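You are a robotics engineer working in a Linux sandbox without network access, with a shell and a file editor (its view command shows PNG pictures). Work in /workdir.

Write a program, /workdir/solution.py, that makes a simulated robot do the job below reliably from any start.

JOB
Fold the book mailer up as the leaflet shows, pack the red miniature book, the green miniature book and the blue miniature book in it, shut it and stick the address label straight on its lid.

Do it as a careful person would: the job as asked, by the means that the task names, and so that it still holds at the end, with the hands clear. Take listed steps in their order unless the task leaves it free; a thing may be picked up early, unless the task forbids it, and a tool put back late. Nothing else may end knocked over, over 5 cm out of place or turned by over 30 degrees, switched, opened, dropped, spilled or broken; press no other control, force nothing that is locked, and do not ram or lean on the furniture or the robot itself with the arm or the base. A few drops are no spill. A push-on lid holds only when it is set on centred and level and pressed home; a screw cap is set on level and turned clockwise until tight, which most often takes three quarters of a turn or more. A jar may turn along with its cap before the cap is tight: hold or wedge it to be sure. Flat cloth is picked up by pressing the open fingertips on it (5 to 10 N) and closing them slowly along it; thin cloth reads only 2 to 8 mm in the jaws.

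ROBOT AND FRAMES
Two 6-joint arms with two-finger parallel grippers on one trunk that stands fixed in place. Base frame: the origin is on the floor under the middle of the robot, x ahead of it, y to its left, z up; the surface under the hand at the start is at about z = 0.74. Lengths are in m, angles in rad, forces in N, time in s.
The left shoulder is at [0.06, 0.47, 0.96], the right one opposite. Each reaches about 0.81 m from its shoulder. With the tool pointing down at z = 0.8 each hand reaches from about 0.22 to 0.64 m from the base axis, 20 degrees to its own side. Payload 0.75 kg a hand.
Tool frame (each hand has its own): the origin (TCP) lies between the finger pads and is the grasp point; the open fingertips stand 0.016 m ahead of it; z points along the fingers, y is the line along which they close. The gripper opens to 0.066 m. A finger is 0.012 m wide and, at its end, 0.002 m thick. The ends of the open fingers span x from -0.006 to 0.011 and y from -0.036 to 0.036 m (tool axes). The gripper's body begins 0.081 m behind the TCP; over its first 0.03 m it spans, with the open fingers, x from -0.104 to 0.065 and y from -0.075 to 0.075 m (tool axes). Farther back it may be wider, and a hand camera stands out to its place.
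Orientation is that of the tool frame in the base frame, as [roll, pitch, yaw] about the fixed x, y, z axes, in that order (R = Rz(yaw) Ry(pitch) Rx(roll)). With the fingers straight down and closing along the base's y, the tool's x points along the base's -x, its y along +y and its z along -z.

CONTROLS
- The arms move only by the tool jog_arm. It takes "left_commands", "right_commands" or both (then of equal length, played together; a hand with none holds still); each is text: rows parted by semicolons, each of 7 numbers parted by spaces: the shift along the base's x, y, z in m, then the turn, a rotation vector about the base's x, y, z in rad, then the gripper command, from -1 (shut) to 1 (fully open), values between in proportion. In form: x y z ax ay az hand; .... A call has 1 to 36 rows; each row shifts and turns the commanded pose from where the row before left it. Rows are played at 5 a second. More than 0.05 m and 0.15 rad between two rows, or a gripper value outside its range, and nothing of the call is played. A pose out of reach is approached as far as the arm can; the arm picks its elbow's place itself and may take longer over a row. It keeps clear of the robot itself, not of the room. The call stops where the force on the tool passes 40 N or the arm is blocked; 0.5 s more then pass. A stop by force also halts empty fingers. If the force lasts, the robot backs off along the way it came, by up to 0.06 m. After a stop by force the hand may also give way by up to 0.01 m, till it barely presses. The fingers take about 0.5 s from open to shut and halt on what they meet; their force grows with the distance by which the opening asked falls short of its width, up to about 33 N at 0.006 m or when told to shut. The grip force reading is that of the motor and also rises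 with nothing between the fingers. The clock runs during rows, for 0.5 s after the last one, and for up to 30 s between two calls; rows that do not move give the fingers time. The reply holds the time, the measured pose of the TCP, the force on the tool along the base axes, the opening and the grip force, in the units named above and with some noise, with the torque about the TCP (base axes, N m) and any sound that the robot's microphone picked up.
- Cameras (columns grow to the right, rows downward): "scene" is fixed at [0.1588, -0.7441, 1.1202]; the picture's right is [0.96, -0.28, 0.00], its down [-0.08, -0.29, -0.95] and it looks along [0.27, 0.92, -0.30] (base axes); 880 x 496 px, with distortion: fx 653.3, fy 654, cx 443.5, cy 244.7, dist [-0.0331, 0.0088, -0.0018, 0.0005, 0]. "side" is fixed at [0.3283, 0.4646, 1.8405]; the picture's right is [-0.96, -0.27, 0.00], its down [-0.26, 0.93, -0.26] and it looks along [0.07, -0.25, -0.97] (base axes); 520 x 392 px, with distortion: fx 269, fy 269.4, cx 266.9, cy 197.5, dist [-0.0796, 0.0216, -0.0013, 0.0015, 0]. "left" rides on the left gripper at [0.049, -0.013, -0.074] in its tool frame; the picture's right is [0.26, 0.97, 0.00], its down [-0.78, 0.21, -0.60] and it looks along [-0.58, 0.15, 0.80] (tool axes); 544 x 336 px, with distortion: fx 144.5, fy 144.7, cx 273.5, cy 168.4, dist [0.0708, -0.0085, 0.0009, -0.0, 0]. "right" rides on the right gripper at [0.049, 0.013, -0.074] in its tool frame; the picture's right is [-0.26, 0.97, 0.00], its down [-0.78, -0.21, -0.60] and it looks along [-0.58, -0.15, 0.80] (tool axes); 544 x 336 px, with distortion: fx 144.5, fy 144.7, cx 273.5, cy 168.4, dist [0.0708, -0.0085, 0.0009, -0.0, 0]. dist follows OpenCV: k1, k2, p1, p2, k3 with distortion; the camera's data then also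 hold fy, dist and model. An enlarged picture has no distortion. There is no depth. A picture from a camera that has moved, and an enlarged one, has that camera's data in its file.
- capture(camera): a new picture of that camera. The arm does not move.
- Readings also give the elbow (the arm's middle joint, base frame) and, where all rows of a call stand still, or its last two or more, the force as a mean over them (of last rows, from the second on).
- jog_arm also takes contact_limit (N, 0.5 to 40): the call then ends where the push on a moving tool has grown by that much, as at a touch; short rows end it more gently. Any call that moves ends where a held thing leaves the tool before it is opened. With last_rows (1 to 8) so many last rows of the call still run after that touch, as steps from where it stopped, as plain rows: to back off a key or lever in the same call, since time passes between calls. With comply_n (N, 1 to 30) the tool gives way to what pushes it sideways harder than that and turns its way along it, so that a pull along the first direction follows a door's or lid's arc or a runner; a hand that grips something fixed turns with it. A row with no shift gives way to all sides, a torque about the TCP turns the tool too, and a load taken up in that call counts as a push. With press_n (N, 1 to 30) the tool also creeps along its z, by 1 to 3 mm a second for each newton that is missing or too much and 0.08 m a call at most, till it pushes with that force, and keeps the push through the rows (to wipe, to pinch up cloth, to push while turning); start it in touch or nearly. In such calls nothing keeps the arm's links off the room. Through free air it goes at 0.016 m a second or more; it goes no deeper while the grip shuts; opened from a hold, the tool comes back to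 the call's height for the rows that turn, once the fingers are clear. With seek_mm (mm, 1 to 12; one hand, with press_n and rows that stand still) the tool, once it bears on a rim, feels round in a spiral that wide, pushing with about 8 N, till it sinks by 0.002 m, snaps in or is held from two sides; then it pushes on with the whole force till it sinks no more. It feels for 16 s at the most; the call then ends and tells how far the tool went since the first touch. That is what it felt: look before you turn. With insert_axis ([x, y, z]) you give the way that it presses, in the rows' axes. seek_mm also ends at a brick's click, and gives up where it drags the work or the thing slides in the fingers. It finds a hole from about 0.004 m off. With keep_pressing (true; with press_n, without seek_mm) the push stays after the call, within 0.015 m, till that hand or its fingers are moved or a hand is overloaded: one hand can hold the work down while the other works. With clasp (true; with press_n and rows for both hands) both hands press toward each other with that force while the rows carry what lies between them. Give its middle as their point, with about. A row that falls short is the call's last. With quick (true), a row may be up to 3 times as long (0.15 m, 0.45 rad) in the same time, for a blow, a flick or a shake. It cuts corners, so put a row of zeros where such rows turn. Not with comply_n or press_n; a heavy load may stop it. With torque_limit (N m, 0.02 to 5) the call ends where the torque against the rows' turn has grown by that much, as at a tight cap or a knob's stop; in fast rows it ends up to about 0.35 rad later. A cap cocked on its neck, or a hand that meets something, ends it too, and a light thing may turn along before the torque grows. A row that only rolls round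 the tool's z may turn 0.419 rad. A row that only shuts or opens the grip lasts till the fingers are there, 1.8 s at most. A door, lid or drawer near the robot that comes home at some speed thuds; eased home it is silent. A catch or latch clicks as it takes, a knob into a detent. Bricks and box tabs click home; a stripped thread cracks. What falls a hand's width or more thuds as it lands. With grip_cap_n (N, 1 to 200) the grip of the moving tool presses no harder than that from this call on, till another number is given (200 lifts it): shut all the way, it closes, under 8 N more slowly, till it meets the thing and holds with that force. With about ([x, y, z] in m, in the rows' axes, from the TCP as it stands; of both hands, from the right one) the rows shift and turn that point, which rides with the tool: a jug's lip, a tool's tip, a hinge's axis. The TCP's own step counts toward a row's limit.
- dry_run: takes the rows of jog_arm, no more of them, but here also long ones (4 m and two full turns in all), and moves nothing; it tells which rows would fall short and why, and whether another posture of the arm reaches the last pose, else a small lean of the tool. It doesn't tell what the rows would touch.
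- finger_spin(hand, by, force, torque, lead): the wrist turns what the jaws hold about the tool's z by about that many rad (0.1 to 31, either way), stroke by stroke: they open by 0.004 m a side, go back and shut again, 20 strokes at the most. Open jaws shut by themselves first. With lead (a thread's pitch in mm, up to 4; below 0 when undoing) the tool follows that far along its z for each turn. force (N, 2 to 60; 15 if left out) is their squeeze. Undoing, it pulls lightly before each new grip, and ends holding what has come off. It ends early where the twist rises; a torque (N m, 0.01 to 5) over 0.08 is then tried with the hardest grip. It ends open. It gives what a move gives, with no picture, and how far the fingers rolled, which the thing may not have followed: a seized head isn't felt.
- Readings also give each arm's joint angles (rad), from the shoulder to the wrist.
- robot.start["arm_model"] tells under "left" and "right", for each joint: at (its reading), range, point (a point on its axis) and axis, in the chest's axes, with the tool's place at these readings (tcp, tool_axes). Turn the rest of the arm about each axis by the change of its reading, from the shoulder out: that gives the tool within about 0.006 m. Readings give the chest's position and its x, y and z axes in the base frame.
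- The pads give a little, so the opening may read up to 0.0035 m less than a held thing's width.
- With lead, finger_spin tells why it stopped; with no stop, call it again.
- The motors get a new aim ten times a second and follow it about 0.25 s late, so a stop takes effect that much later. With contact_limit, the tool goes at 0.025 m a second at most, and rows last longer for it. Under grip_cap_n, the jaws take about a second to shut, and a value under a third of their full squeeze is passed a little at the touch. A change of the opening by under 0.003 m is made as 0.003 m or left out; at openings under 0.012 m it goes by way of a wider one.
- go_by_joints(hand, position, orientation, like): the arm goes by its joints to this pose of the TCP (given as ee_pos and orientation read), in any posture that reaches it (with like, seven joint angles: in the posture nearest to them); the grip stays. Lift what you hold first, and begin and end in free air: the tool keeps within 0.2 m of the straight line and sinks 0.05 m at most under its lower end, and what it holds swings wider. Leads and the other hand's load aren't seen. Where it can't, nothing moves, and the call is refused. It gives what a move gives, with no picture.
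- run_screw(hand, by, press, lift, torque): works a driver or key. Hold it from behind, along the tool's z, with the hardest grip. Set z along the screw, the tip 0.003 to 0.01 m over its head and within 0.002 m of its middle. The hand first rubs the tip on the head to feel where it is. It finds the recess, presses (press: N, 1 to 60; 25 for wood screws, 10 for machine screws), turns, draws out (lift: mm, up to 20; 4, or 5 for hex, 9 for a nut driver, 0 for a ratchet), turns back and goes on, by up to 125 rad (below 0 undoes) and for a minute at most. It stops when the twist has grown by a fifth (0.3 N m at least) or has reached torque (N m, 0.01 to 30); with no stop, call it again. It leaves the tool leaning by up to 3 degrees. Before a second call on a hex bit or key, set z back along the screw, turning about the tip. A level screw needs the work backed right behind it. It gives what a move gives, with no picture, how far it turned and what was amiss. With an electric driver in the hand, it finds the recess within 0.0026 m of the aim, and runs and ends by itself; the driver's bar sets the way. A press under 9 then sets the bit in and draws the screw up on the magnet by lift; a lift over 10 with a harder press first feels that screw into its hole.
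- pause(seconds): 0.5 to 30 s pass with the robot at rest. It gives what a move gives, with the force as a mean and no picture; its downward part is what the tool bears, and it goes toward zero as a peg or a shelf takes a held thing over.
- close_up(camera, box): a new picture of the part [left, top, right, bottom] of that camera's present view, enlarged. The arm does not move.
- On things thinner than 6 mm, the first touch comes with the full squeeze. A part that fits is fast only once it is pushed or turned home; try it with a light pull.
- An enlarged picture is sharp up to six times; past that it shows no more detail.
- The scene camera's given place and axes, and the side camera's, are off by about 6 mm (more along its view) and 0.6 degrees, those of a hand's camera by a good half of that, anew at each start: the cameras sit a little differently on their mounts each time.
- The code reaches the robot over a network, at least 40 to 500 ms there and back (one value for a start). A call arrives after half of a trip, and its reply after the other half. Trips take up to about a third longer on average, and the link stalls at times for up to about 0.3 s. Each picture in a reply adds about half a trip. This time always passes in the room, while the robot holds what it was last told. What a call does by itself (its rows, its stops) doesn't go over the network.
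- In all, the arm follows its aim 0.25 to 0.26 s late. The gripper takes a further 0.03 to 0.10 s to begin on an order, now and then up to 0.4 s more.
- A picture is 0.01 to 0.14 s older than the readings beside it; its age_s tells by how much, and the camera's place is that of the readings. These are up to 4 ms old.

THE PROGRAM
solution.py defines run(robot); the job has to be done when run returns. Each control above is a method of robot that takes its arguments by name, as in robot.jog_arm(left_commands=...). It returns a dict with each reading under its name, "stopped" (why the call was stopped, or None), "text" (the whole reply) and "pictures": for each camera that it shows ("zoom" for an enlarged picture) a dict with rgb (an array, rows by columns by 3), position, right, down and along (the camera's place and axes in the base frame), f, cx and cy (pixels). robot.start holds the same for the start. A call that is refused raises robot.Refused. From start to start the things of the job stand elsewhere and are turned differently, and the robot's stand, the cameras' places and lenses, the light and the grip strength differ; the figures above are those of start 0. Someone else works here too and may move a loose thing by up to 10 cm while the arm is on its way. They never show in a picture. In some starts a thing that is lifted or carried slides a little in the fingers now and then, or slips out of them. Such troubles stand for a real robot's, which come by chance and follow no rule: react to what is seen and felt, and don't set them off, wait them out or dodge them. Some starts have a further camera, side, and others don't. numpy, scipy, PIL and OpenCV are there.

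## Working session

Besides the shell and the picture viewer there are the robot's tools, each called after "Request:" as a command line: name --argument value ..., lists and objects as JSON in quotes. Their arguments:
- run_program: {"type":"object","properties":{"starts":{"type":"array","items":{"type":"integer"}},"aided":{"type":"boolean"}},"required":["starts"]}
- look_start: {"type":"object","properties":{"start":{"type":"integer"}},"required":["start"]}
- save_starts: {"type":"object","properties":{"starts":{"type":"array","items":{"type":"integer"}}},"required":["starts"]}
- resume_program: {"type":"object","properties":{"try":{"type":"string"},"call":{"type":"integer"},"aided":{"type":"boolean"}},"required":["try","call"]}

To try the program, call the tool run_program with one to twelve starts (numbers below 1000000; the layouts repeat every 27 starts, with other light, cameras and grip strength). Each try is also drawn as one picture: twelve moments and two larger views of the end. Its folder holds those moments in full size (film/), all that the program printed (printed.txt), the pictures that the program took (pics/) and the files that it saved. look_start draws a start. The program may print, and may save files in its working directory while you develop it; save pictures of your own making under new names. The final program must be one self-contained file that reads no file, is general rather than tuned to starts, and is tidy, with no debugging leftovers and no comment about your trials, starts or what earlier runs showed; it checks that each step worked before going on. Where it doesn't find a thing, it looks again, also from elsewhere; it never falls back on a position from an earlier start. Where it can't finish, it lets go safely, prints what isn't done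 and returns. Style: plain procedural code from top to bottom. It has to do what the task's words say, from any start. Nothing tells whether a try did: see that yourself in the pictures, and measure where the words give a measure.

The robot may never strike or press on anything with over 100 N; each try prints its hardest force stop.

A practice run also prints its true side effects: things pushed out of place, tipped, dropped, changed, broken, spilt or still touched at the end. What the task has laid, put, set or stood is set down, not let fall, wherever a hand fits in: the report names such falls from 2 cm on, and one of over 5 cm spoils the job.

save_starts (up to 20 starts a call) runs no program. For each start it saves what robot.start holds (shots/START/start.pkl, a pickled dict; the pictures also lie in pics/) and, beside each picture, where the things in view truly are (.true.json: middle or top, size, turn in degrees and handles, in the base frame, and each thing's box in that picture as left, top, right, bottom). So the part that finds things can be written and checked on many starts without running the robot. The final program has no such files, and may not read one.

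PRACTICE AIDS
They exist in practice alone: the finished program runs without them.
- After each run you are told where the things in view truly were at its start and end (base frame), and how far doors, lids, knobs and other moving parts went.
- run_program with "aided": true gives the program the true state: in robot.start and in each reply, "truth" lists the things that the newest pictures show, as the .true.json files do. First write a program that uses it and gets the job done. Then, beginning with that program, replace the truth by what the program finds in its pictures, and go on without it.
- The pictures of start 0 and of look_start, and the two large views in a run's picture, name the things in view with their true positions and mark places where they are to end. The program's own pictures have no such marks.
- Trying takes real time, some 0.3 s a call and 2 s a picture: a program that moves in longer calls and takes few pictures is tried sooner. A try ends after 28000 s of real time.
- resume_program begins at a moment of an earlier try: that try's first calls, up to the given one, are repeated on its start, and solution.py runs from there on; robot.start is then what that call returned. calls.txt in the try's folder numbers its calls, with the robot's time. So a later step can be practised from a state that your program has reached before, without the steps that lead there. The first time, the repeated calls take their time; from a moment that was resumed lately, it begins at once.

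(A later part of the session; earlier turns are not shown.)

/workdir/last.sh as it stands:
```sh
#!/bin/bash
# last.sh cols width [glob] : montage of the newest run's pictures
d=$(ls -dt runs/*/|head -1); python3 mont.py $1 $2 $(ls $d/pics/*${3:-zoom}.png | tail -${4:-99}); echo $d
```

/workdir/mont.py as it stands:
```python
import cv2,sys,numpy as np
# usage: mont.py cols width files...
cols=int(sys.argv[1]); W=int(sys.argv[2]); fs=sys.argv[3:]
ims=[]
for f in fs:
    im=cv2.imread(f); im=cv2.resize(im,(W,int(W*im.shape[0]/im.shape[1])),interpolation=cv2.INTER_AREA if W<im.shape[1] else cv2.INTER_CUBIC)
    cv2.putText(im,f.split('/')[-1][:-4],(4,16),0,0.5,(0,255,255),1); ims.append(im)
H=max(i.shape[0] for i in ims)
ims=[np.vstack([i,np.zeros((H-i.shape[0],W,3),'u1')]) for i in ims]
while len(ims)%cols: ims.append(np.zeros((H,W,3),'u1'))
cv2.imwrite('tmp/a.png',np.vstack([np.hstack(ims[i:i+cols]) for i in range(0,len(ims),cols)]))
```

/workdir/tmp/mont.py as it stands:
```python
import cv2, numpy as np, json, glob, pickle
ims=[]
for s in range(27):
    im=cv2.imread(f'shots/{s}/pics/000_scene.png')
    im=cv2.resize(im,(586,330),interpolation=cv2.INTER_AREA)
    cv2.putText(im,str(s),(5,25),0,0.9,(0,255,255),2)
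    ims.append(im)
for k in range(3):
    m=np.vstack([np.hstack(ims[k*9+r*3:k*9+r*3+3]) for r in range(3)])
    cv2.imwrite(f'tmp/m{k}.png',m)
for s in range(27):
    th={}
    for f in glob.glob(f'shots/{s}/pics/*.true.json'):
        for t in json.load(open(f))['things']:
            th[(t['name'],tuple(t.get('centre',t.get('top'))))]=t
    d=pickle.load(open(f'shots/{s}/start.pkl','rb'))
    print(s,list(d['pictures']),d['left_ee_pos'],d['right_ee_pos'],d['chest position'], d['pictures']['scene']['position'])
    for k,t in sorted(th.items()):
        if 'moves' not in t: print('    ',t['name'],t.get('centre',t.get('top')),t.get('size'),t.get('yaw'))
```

Request:
resume_program --try "008_start15" --call 21 --aided true

```text
start 15: the program ran to its end; ended at 68 s after 29 calls; force stops 0; side effects: parcel is still touched; picture: runs/009_start15/film.png
truly, at the start (base frame, m): book mailer middle [0.338, 0.037, 0.741], turned -91.0 degrees; miniature book middle [0.586, 0.341, 0.76], turned 4.0 degrees; book mailer inside top [0.342, 0.036, 0.743], turned -91.0 degrees; miniature book middle [0.572, 0.448, 0.76], turned 7.0 degrees; miniature book middle [0.559, 0.555, 0.76], turned 10.0 degrees; address label middle [0.358, -0.263, 0.815], turned -94.0 degrees; book mailer back wall middle [0.422, 0.036, 0.741], turned to -0.0 degrees (shut 90.0, open 0.0); book mailer right outer wall middle [0.337, -0.098, 0.741], turned to -0.0 degrees (shut 90.0, open 0.0); book mailer front wall middle [0.256, 0.037, 0.741], turned to 0.0 degrees (shut 90.0, open 0.0); book mailer right back ear middle [0.419, -0.087, 0.741], turned to 0.0 degrees (shut 90.0, open 0.0); book mailer right front ear middle [0.256, -0.085, 0.741], turned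 to -0.0 degrees (shut 90.0, open 0.0); book mailer right wall top middle [0.337, -0.133, 0.741], turned to -0.0 degrees (shut 90.0, open 0.0); book mailer lid middle [0.503, 0.035, 0.741], turned to -0.0 degrees (shut 90.0, open 0.0); book mailer right inner wall middle [0.336, -0.167, 0.741], turned to -0.0 degrees (shut 90.0, open 0.0); book mailer right lid wing middle [0.502, -0.08, 0.741], turned to 0.0 degrees (shut 90.0, open 0.0); book mailer left outer wall middle [0.34, 0.172, 0.741], turned to -0.0 degrees (shut 90.0, open 0.0)
truly, at the end (base frame, m): book mailer middle [0.338, 0.036, 0.741], turned -90.0 degrees; miniature book middle [0.586, 0.341, 0.76], turned 4.0 degrees; book mailer inside top [0.342, 0.036, 0.743], turned -90.0 degrees; miniature book middle [0.572, 0.448, 0.76], turned 7.0 degrees; miniature book middle [0.559, 0.555, 0.76], turned 10.0 degrees; address label middle [0.358, -0.263, 0.815], turned -94.0 degrees; book mailer right outer wall middle [0.337, -0.099, 0.742], turned to 0.0 degrees (shut 90.0, open 0.0); book mailer right front ear middle [0.256, -0.086, 0.742], turned to 0.0 degrees (shut 90.0, open 0.0); book mailer left inner wall middle [0.34, 0.24, 0.743], turned to 0.9 degrees (shut 90.0, open 0.0); book mailer right back ear middle [0.419, -0.087, 0.742], turned to 0.0 degrees (shut 90.0, open 0.0); book mailer front wall middle [0.256, 0.037, 0.742], turned to 0.0 degrees (shut 90.0, open 0.0); book mailer right wall top middle [0.337, -0.134, 0.742], turned to -0.0 degrees (shut 90.0, open 0.0); book mailer back wall middle [0.421, 0.035, 0.741], turned to 0.0 degrees (shut 90.0, open 0.0); book mailer left wall top middle [0.34, 0.206, 0.742], turned to 0.9 degrees (shut 90.0, open 0.0); book mailer right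 inner wall middle [0.337, -0.168, 0.742], turned to -0.0 degrees (shut 90.0, open 0.0); book mailer left outer wall middle [0.339, 0.171, 0.741], turned to -0.0 degrees (shut 90.0, open 0.0)
truly, parts that move: book mailer back wall turns from 90 (shut) to 0 (open) degrees: -0 at the start, -0 to -0 on the way, 0 at the end; book mailer right outer wall turns from 90 (shut) to 0 (open) degrees: -0 at the start, -0 to -0 on the way, 0 at the end; book mailer front wall turns from 90 (shut) to 0 (open) degrees: 0 at the start, 0 to 0 on the way, 0 at the end; book mailer right back ear turns from 90 (shut) to 0 (open) degrees: 0 at the start, 0 to 0 on the way, 0 at the end; book mailer right front ear turns from 90 (shut) to 0 (open) degrees: -0 at the start, -0 to -0 on the way, 0 at the end; book mailer right wall top turns from 90 (shut) to 0 (open) degrees: -0 at the start, -0 to -0 on the way, -0 at the end; book mailer lid turns from 90 (shut) to 0 (open) degrees: -0 at the start, -0 to -0 on the way, -0 at the end; book mailer right inner wall turns from 90 (shut) to 0 (open) degrees: -0 at the start, -0 to -0 on the way, -0 at the end
hold [61.6 -0.9  4.1] F [  3.3  -1.4 -21.6] felt [ 1.  -0.9 -9.2] 
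down [-242.3  -23.9    1.8] F [  7.4   7.8 -18.4] felt [-0.5 -0.5 -0.5] box 338,37,741 -91 t0
(-234, 1.5, 1, 0, -3) [-242.   -23.6    1.7] F [ 19.7  11.6 -26.4] felt [  7.3   2.1 -10.6] box 338,37,741 -91 t0
(-234, 1.5, 4, 0, -3) [-239.9  -23.     2. ] F [ 5.5  1.5 -1.1] felt [ 8.7  1.3 -9.3] box 338,36,741 -91 t0
(-234, 1.5, 7, 0, -2) [-232.6  -24.8    2.3] F [12.5  7.3 -6.9] felt [ 6.9  0.4 -3.5] box 338,36,741 -91 t0
(-234, 2, 5, 0, 0) [-232.5  -23.1    2.3] F [10.4  0.4  0.6] felt [ 5.2  0.5 -1.9] box 338,36,741 -90 t0
(-234, 5, 4, 0, 1) [-232.4  -22.5    3.8] F [ 6.1 -6.4 10.9] felt [ 3.2 -0.8  0.2] Lo=0 box 338,36,741 -90 t0
(-234, 10, 4, 0, 1) [-229.7  -24.5   12.1] F [-0.  -6.7  8.8] felt [ 3.  -0.1 -1.6] Li=1 Lt=0 box 338,36,741 -90 t0
(-231, 20, 3, 0, 1) [-222.6  -28.2   21.8] F [-1.8 -4.1  9.6] felt [ 0.1  0.3 -0. ] Li=1 Lt=0 box 338,36,741 -90 t0
(-224, 35, 3, 0, 1) [-213.8  -26.8   39.5] F [ 0.9 -0.8  6.3] felt [-1.2 -0.5  1.1] Li=1 Lt=0 box 338,36,741 -90 t0
(-210, 50, 2, 0, 1) [-203.4  -24.9   51.5] F [1.8 0.2 6.9] felt [ 0.1 -0.2 -1.3] Li=1 Lt=0 box 338,36,741 -90 t0
(-190, 60, 1, 0, 1) [-185.7  -26.2   61.3] F [0.8 0.5 6.1] felt [-1.9 -1.3  2. ] Li=1 Lt=0 box 338,36,741 -90 t0
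off [-249.2  -26.6   69.2] F [-2.6 -8.6  7.5] felt [-0.6 -0.5 -0.3] Li=0 Lt=0 box 338,36,741 -90 t0
```

```bash
cd /workdir; ./last.sh 4 440
```

```text
runs/009_start15/
```

View /workdir/tmp/a.png

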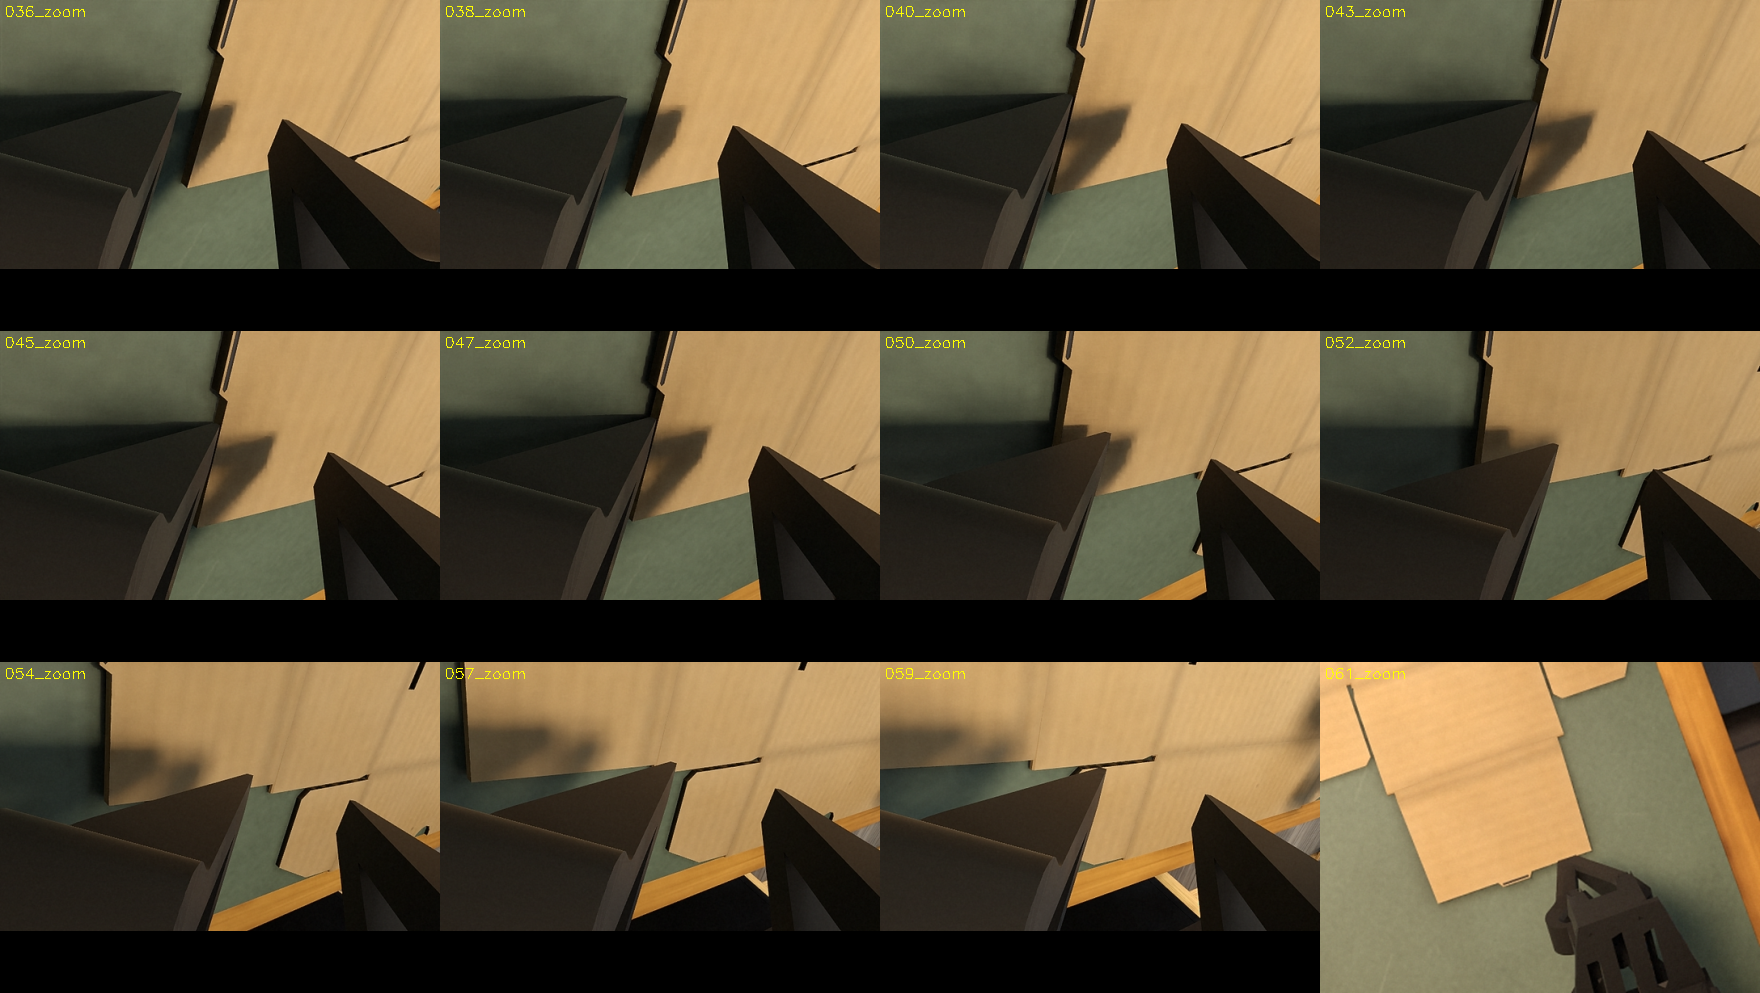

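```bash
cd /workdir && ls && ls dev exp runs && wc -l dev/*.py
```

```text
build.py
dev
exp
last.sh
lib.py
mont.py
pics
runs
shots
solution.py
start0
tmp
dev:
a_head.py
b_arm.py
base0.py
c_see.py
d_cal.py
model.py
z_dev.py

exp:
e1.py
e2.py

runs:
003_start0
004_start0
005_start0
006_start15
006_start4
007_start15
008_start15
009_start15
   38 dev/a_head.py
  246 dev/b_arm.py
   24 dev/base0.py
  255 dev/c_see.py
   43 dev/d_cal.py
   50 dev/model.py
   52 dev/z_dev.py
  708 total
```

```bash
cd /workdir && cat dev/a_head.py dev/b_arm.py
```

```text
import numpy as np
import cv2
from scipy.ndimage import map_coordinates
from scipy.optimize import least_squares
from scipy.spatial.transform import Rotation

MM = 0.001
TABLE = 0.74
HANDS = ('left', 'right')
SIDE = {'left': -1, 'right': 1}
UP = np.array([0.0, 0.0, 1.0])


class Trouble(Exception):
    """A step that could not be completed."""


def turn(vector):
    """Rotation matrix of a rotation vector."""
    return cv2.Rodrigues(np.array(vector, float))[0]


def turn_of(matrix):
    return Rotation.from_matrix(matrix).as_rotvec()


def about_z(angle):
    return turn([0, 0, angle])


def unit(v):
    v = np.asarray(v, float)
    return v / np.linalg.norm(v, axis=-1, keepdims=True)


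def cross(a, b):
    return a[..., [1, 2, 0]] * b[..., [2, 0, 1]] - a[..., [2, 0, 1]] * b[..., [1, 2, 0]]


# ---------------------------------------------------------------- arms

JOINTS = [0, 1, 3, 4, 5, 6]
TIP = np.array([0.0035, 0.0, 0.016])
OPEN = 0.066
FRICTION = np.radians([0.22, 0.75, 0.5, 0.2, 0.25, 0.2])
SAG = np.radians([0.0, 0.125, 0.06, 0.2, 0.2, 0.0])
STIFFNESS = np.array([43.0, 240.0, 210.0, 10.4, 37.0, 10.4])
PIVOT = np.array([0.35, 0.0, TABLE])
FREE = np.zeros(3)
S = {}


def chain(hand, q):
    """Tool pose, joint points and joint axes that the motors' angles q stand for."""
    m = S['model'][hand]
    R, t, points, axes = np.eye(3), np.zeros(3), [], []
    for a, p, dq in zip(m['axis'], m['point'], q - m['at']):
        axes.append(R @ a)
        points.append(R @ p + t)
        r = turn(a * dq)
        t, R = t + R @ (p - r @ p), R @ r
    return R @ m['tcp'] + t, R @ m['tool'], np.array(points), np.array(axes)


def solve(hand, p, R, q):
    """Motor angles near q for a read pose; None where it is out of reach."""
    q = q.copy()
    for _ in range(60):
        P, Q, points, axes = chain(hand, q)
        e = np.r_[p - P, 0.2 * turn_of(R @ Q.T)]
        if np.abs(e).max() < 2e-6:
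            return q
        J = np.c_[cross(axes, P - points), 0.2 * axes].T
        dq = np.linalg.solve(J.T @ J + 1e-7 * np.eye(6), J.T @ e)
        q += dq * min(1.0, 0.3 / np.abs(dq).max())
    return None


def true_pose(hand, q, cal=None):
    """Tool pose at the motor angles q, corrected by the calibration."""
    cal = S['cal'][hand] if cal is None else cal
    p, R = chain(hand, q + cal[:6])[:2]
    B = turn(cal[9:12])
    return B @ (p - PIVOT) + PIVOT + cal[6:9], B @ R


def true_solve(hand, p, R, q):
    cal = S['cal'][hand]
    B = turn(cal[9:12])
    q = solve(hand, B.T @ (p - PIVOT - cal[6:9]) + PIVOT, B.T @ R, q + cal[:6])
    if q is None:
        return None
    q -= cal[:6]
    low, high = S['model'][hand]['range'].T
    return q if np.all((q > low + 0.03) & (q < high - 0.03)) else None


def weight_torque(hand, q):
    p, R, points, axes = chain(hand, q)
    masses = [(0.8, (points[1] + points[2]) / 2, 1), (0.85, points[3], 2), (0.25, points[4], 3),
              (0.7, p - 0.11 * R[:, 2] - 0.015 * R[:, 0], 5)]
    torque = np.zeros(6)
    for mass, centre, last in masses:
        torque[:last + 1] += (cross(centre - points, -9.8 * mass * UP) * axes).sum(1)[:last + 1]
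    return torque


def take_readings(reply):
    S['reply'] = reply
    for hand in HANDS:
        p = np.array(reply[hand + '_ee_pos'])
        R = Rotation.from_euler('xyz', reply[hand + '_orientation']).as_matrix()
        q = np.array(reply[hand + '_joint angles'])[JOINTS]
        fine = solve(hand, p, R, q)
        S['q'][hand] = fine if fine is not None and np.abs(fine - q).max() < 0.01 else q
        S['read'][hand] = (p, R)


def start_arms(robot):
    start = robot.start
    S.update(robot=robot, model={}, q={}, read={}, aim={}, command={}, way={}, trim={}, cal={}, grip={}, push={})
    for hand in HANDS:
        m = start['arm_model'][hand]
        U, _, V = np.linalg.svd(np.array(m['tool_axes']).T)
        chest = np.array(start['chest position']).round(3)
        S['model'][hand] = dict(axis=unit(np.array(m['axis'])[JOINTS]), point=np.array(m['point'])[JOINTS] + chest,
                                at=np.array(m['at'])[JOINTS], range=np.array(m['range'])[JOINTS],
                                tcp=np.array(m['tcp']) + chest, tool=U @ V)
        S['cal'][hand] = np.zeros(18)
        S['way'][hand] = np.zeros(6)
        S['trim'][hand] = np.zeros((2, 6))
        S['grip'][hand] = OPEN
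        S['push'][hand] = FREE
    take_readings(start)


def jump(hand, q):
    """Go to the motor angles q by the joints, through free air."""
    p, R = chain(hand, q)[:2]
    like = np.zeros(7)
    like[JOINTS] = q
    take_readings(S['robot'].go_by_joints(hand=hand, position=p.tolist(), like=like.tolist(),
                                          orientation=Rotation.from_matrix(R).as_euler('xyz').tolist()))
    S['command'][hand], S['aim'][hand] = (p, R), q.copy()
    S['way'][hand] = np.zeros(6)


def levers(hand, q):
    """Joint torques for each newton that the fingertips push with, along the base's axes."""
    p, R, points, axes = chain(hand, q)
    return cross(axes, p + R @ TIP - points)


def lead(hand, q, way, push):
    """How far the command has to lead the angles q against weight and friction, and to push."""
    trim = S['trim'][hand]
    return (-SAG * weight_torque(hand, q) + way * FRICTION + (trim[1] * (1 + way) + trim[0] * (1 - way)) / 2
            + levers(hand, q) @ push / STIFFNESS)


def felt(hand):
    """The push of the fingertips, reckoned from how far the joints lag behind their command."""
    q = S['q'][hand]
    command = solve(hand, *S['command'][hand], q)
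    torque = (command - q - lead(hand, q, S['way'][hand], np.zeros(3))) * STIFFNESS
    noise = STIFFNESS * FRICTION
    return np.linalg.lstsq(levers(hand, q) / noise[:, None], torque / noise, rcond=None)[0]


def play(tracks, **options):
    """Play rows of (motor angles, opening) for one hand or both; returns why it stopped, or None."""
    count = max(len(rows) for rows in tracks.values())
    for first in range(0, count, 36):
        commands = {}
        for hand, rows in tracks.items():
            text = []
            for k in range(first, min(count, first + 36)):
                q, gap, push = rows[min(k, len(rows) - 1)]
                step = q - S['aim'][hand]
                S['way'][hand] = np.clip(S['way'][hand] + step / np.radians(0.08), -1, 1)
                p, R = chain(hand, q + lead(hand, q, S['way'][hand], push))[:2]
                p0, R0 = S['command'][hand]
                shift, spin = p - p0, turn_of(R @ R0.T)
                part = 1 / max(1.0, np.linalg.norm(shift) / 0.049, np.linalg.norm(spin) / 0.149)
                shift, spin = (shift * part).round(6), (spin * part).round(6)
                text.append(' '.join('%.6f' % x for x in [*shift, *spin, 2 * gap / OPEN - 1]))
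                S['command'][hand], S['aim'][hand], S['grip'][hand] = (p0 + shift, turn(spin) @ R0), q, gap
                S['push'][hand] = push
            commands[hand + '_commands'] = ';'.join(text)
        reply = S['robot'].jog_arm(**commands, **options)
        take_readings(reply)
        if reply['stopped']:
            print('stopped:', reply['stopped'])
            for hand in tracks:
                jump_state(hand)
            return reply['stopped']
    return None


def jump_state(hand):
    S['command'][hand], S['aim'][hand] = S['read'][hand], S['q'][hand].copy()
    S['way'][hand], S['push'][hand] = np.zeros(6), FREE


def settle(hands, within=0.7 * MM, tries=3):
    """In free air: correct the commands until the hands stand where they were sent."""
    for attempt in range(tries + 1):
        late = {}
        for hand in hands:
            aim, q = S['aim'][hand], S['q'][hand]
            miss = aim - q
            for j in np.flatnonzero(np.abs(S['way'][hand]) > 0.99):
                S['trim'][hand][int(S['way'][hand][j] > 0), j] += np.clip(0.7 * miss[j], -0.006, 0.006)
            if np.linalg.norm(chain(hand, aim)[0] - chain(hand, q)[0]) > within and attempt < tries:
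                S['way'][hand] = np.where(np.abs(miss) > np.radians(0.06), np.sign(miss), S['way'][hand])
                late[hand] = [(aim, S['grip'][hand], FREE)] * 2
        if not late or play(late):
            return


def glide(hand, poses, speed=0.04, spin=0.5):
    """Rows that lead in straight lines through true tool poses (place, axes, opening, push), at speed m/s."""
    q = S['aim'][hand]
    p0, R0 = true_pose(hand, q)
    gap0, push0 = S['grip'][hand], S['push'][hand]
    rows = []
    for p, R, gap, push in poses:
        swing = turn_of(R @ R0.T)
        n = max(1, int(np.ceil(5 * max(np.linalg.norm(p - p0) / speed, np.linalg.norm(swing) / spin,
                                       np.linalg.norm(push - push0) / 30) - 0.01)))
        for f in np.arange(1, n + 1) / n:
            q = true_solve(hand, p0 + f * (p - p0), turn(f * swing) @ R0, q)
            if q is None:
                raise Trouble('the %s hand cannot reach %s' % (hand, np.round(p, 3)))
            rows.append((q, gap0 + f * (gap - gap0), push0 + f * (push - push0)))
        p0, R0, gap0, push0 = p, R, gap, push
    return rows


def posture(hand, p, R):
    """Motor angles for a true tool pose, with the wrist bent downward."""
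    shoulder = S['model'][hand]['point'][1]
    wrist = p - 0.2 * R[:, 2] - shoulder
    best = None
    for roll in (0.0, 1.3, -1.3):
        for twist in (0.0, 2.0, -2.0):
            seed = np.array([np.arctan2(wrist[1], wrist[0]) * SIDE[hand], 0.3, 1.4, roll, 1.0, twist])
            q = true_solve(hand, p, R, seed)
            if q is not None and q[4] > 0 and (best is None or abs(q[3]) < abs(best[3]) - 0.01):
                best = q
        if best is not None:
            return best
    raise Trouble('the %s hand cannot reach %s' % (hand, np.round(p, 3)))


def swing_to(hand, p, R, gap=None, push=None):
    """Rows through free air: the tool goes straight while the wrist's joints turn evenly."""
    q0, q1 = S['aim'][hand], posture(hand, p, R)
    gap = S['grip'][hand] if gap is None else gap
    p0 = true_pose(hand, q0)[0]
    fine = []
    for f in np.linspace(0, 1, 25):
        q = q0 + f * (q1 - q0)
        for _ in range(3):
            P, _, points, axes = chain(hand, q)
            J = cross(axes, P - points)[:3].T
            e = p0 + f * (p - p0) - true_pose(hand, q)[0]
            q[:3] += np.linalg.solve(J.T @ J + 1e-4 * np.eye(3), J.T @ e)
        fine.append(q)
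    fine = np.array(fine)
    poses = [chain(hand, q)[:2] for q in fine]
    cost = [max(np.linalg.norm(b[0] - a[0]) / 0.03, np.linalg.norm(turn_of(b[1] @ a[1].T)) / 0.125, np.abs(dq).max() / 0.2)
            for a, b, dq in zip(poses, poses[1:], np.diff(fine, axis=0))]
    run = np.r_[0, np.cumsum(cost)] + np.arange(25) * 1e-6
    n = int(np.ceil(run[-1]))
    marks = np.r_[np.arange(1, n) / n, 1 - 0.4 / n, 1 - 0.1 / n, 1] * run[-1]
    return [(np.array([np.interp(m, run, fine[:, j]) for j in range(6)]), gap, FREE) for m in marks]


def pointing(azimuth, lean, roll=0.0):
    """Tool axes: fingers down, leaning toward the azimuth, rolled about themselves (degrees)."""
    a, l, r = np.radians([azimuth, lean, roll])
    return about_z(a) @ turn([0, -l, 0]) @ np.diag([-1.0, 1.0, -1.0]) @ about_z(r)
```

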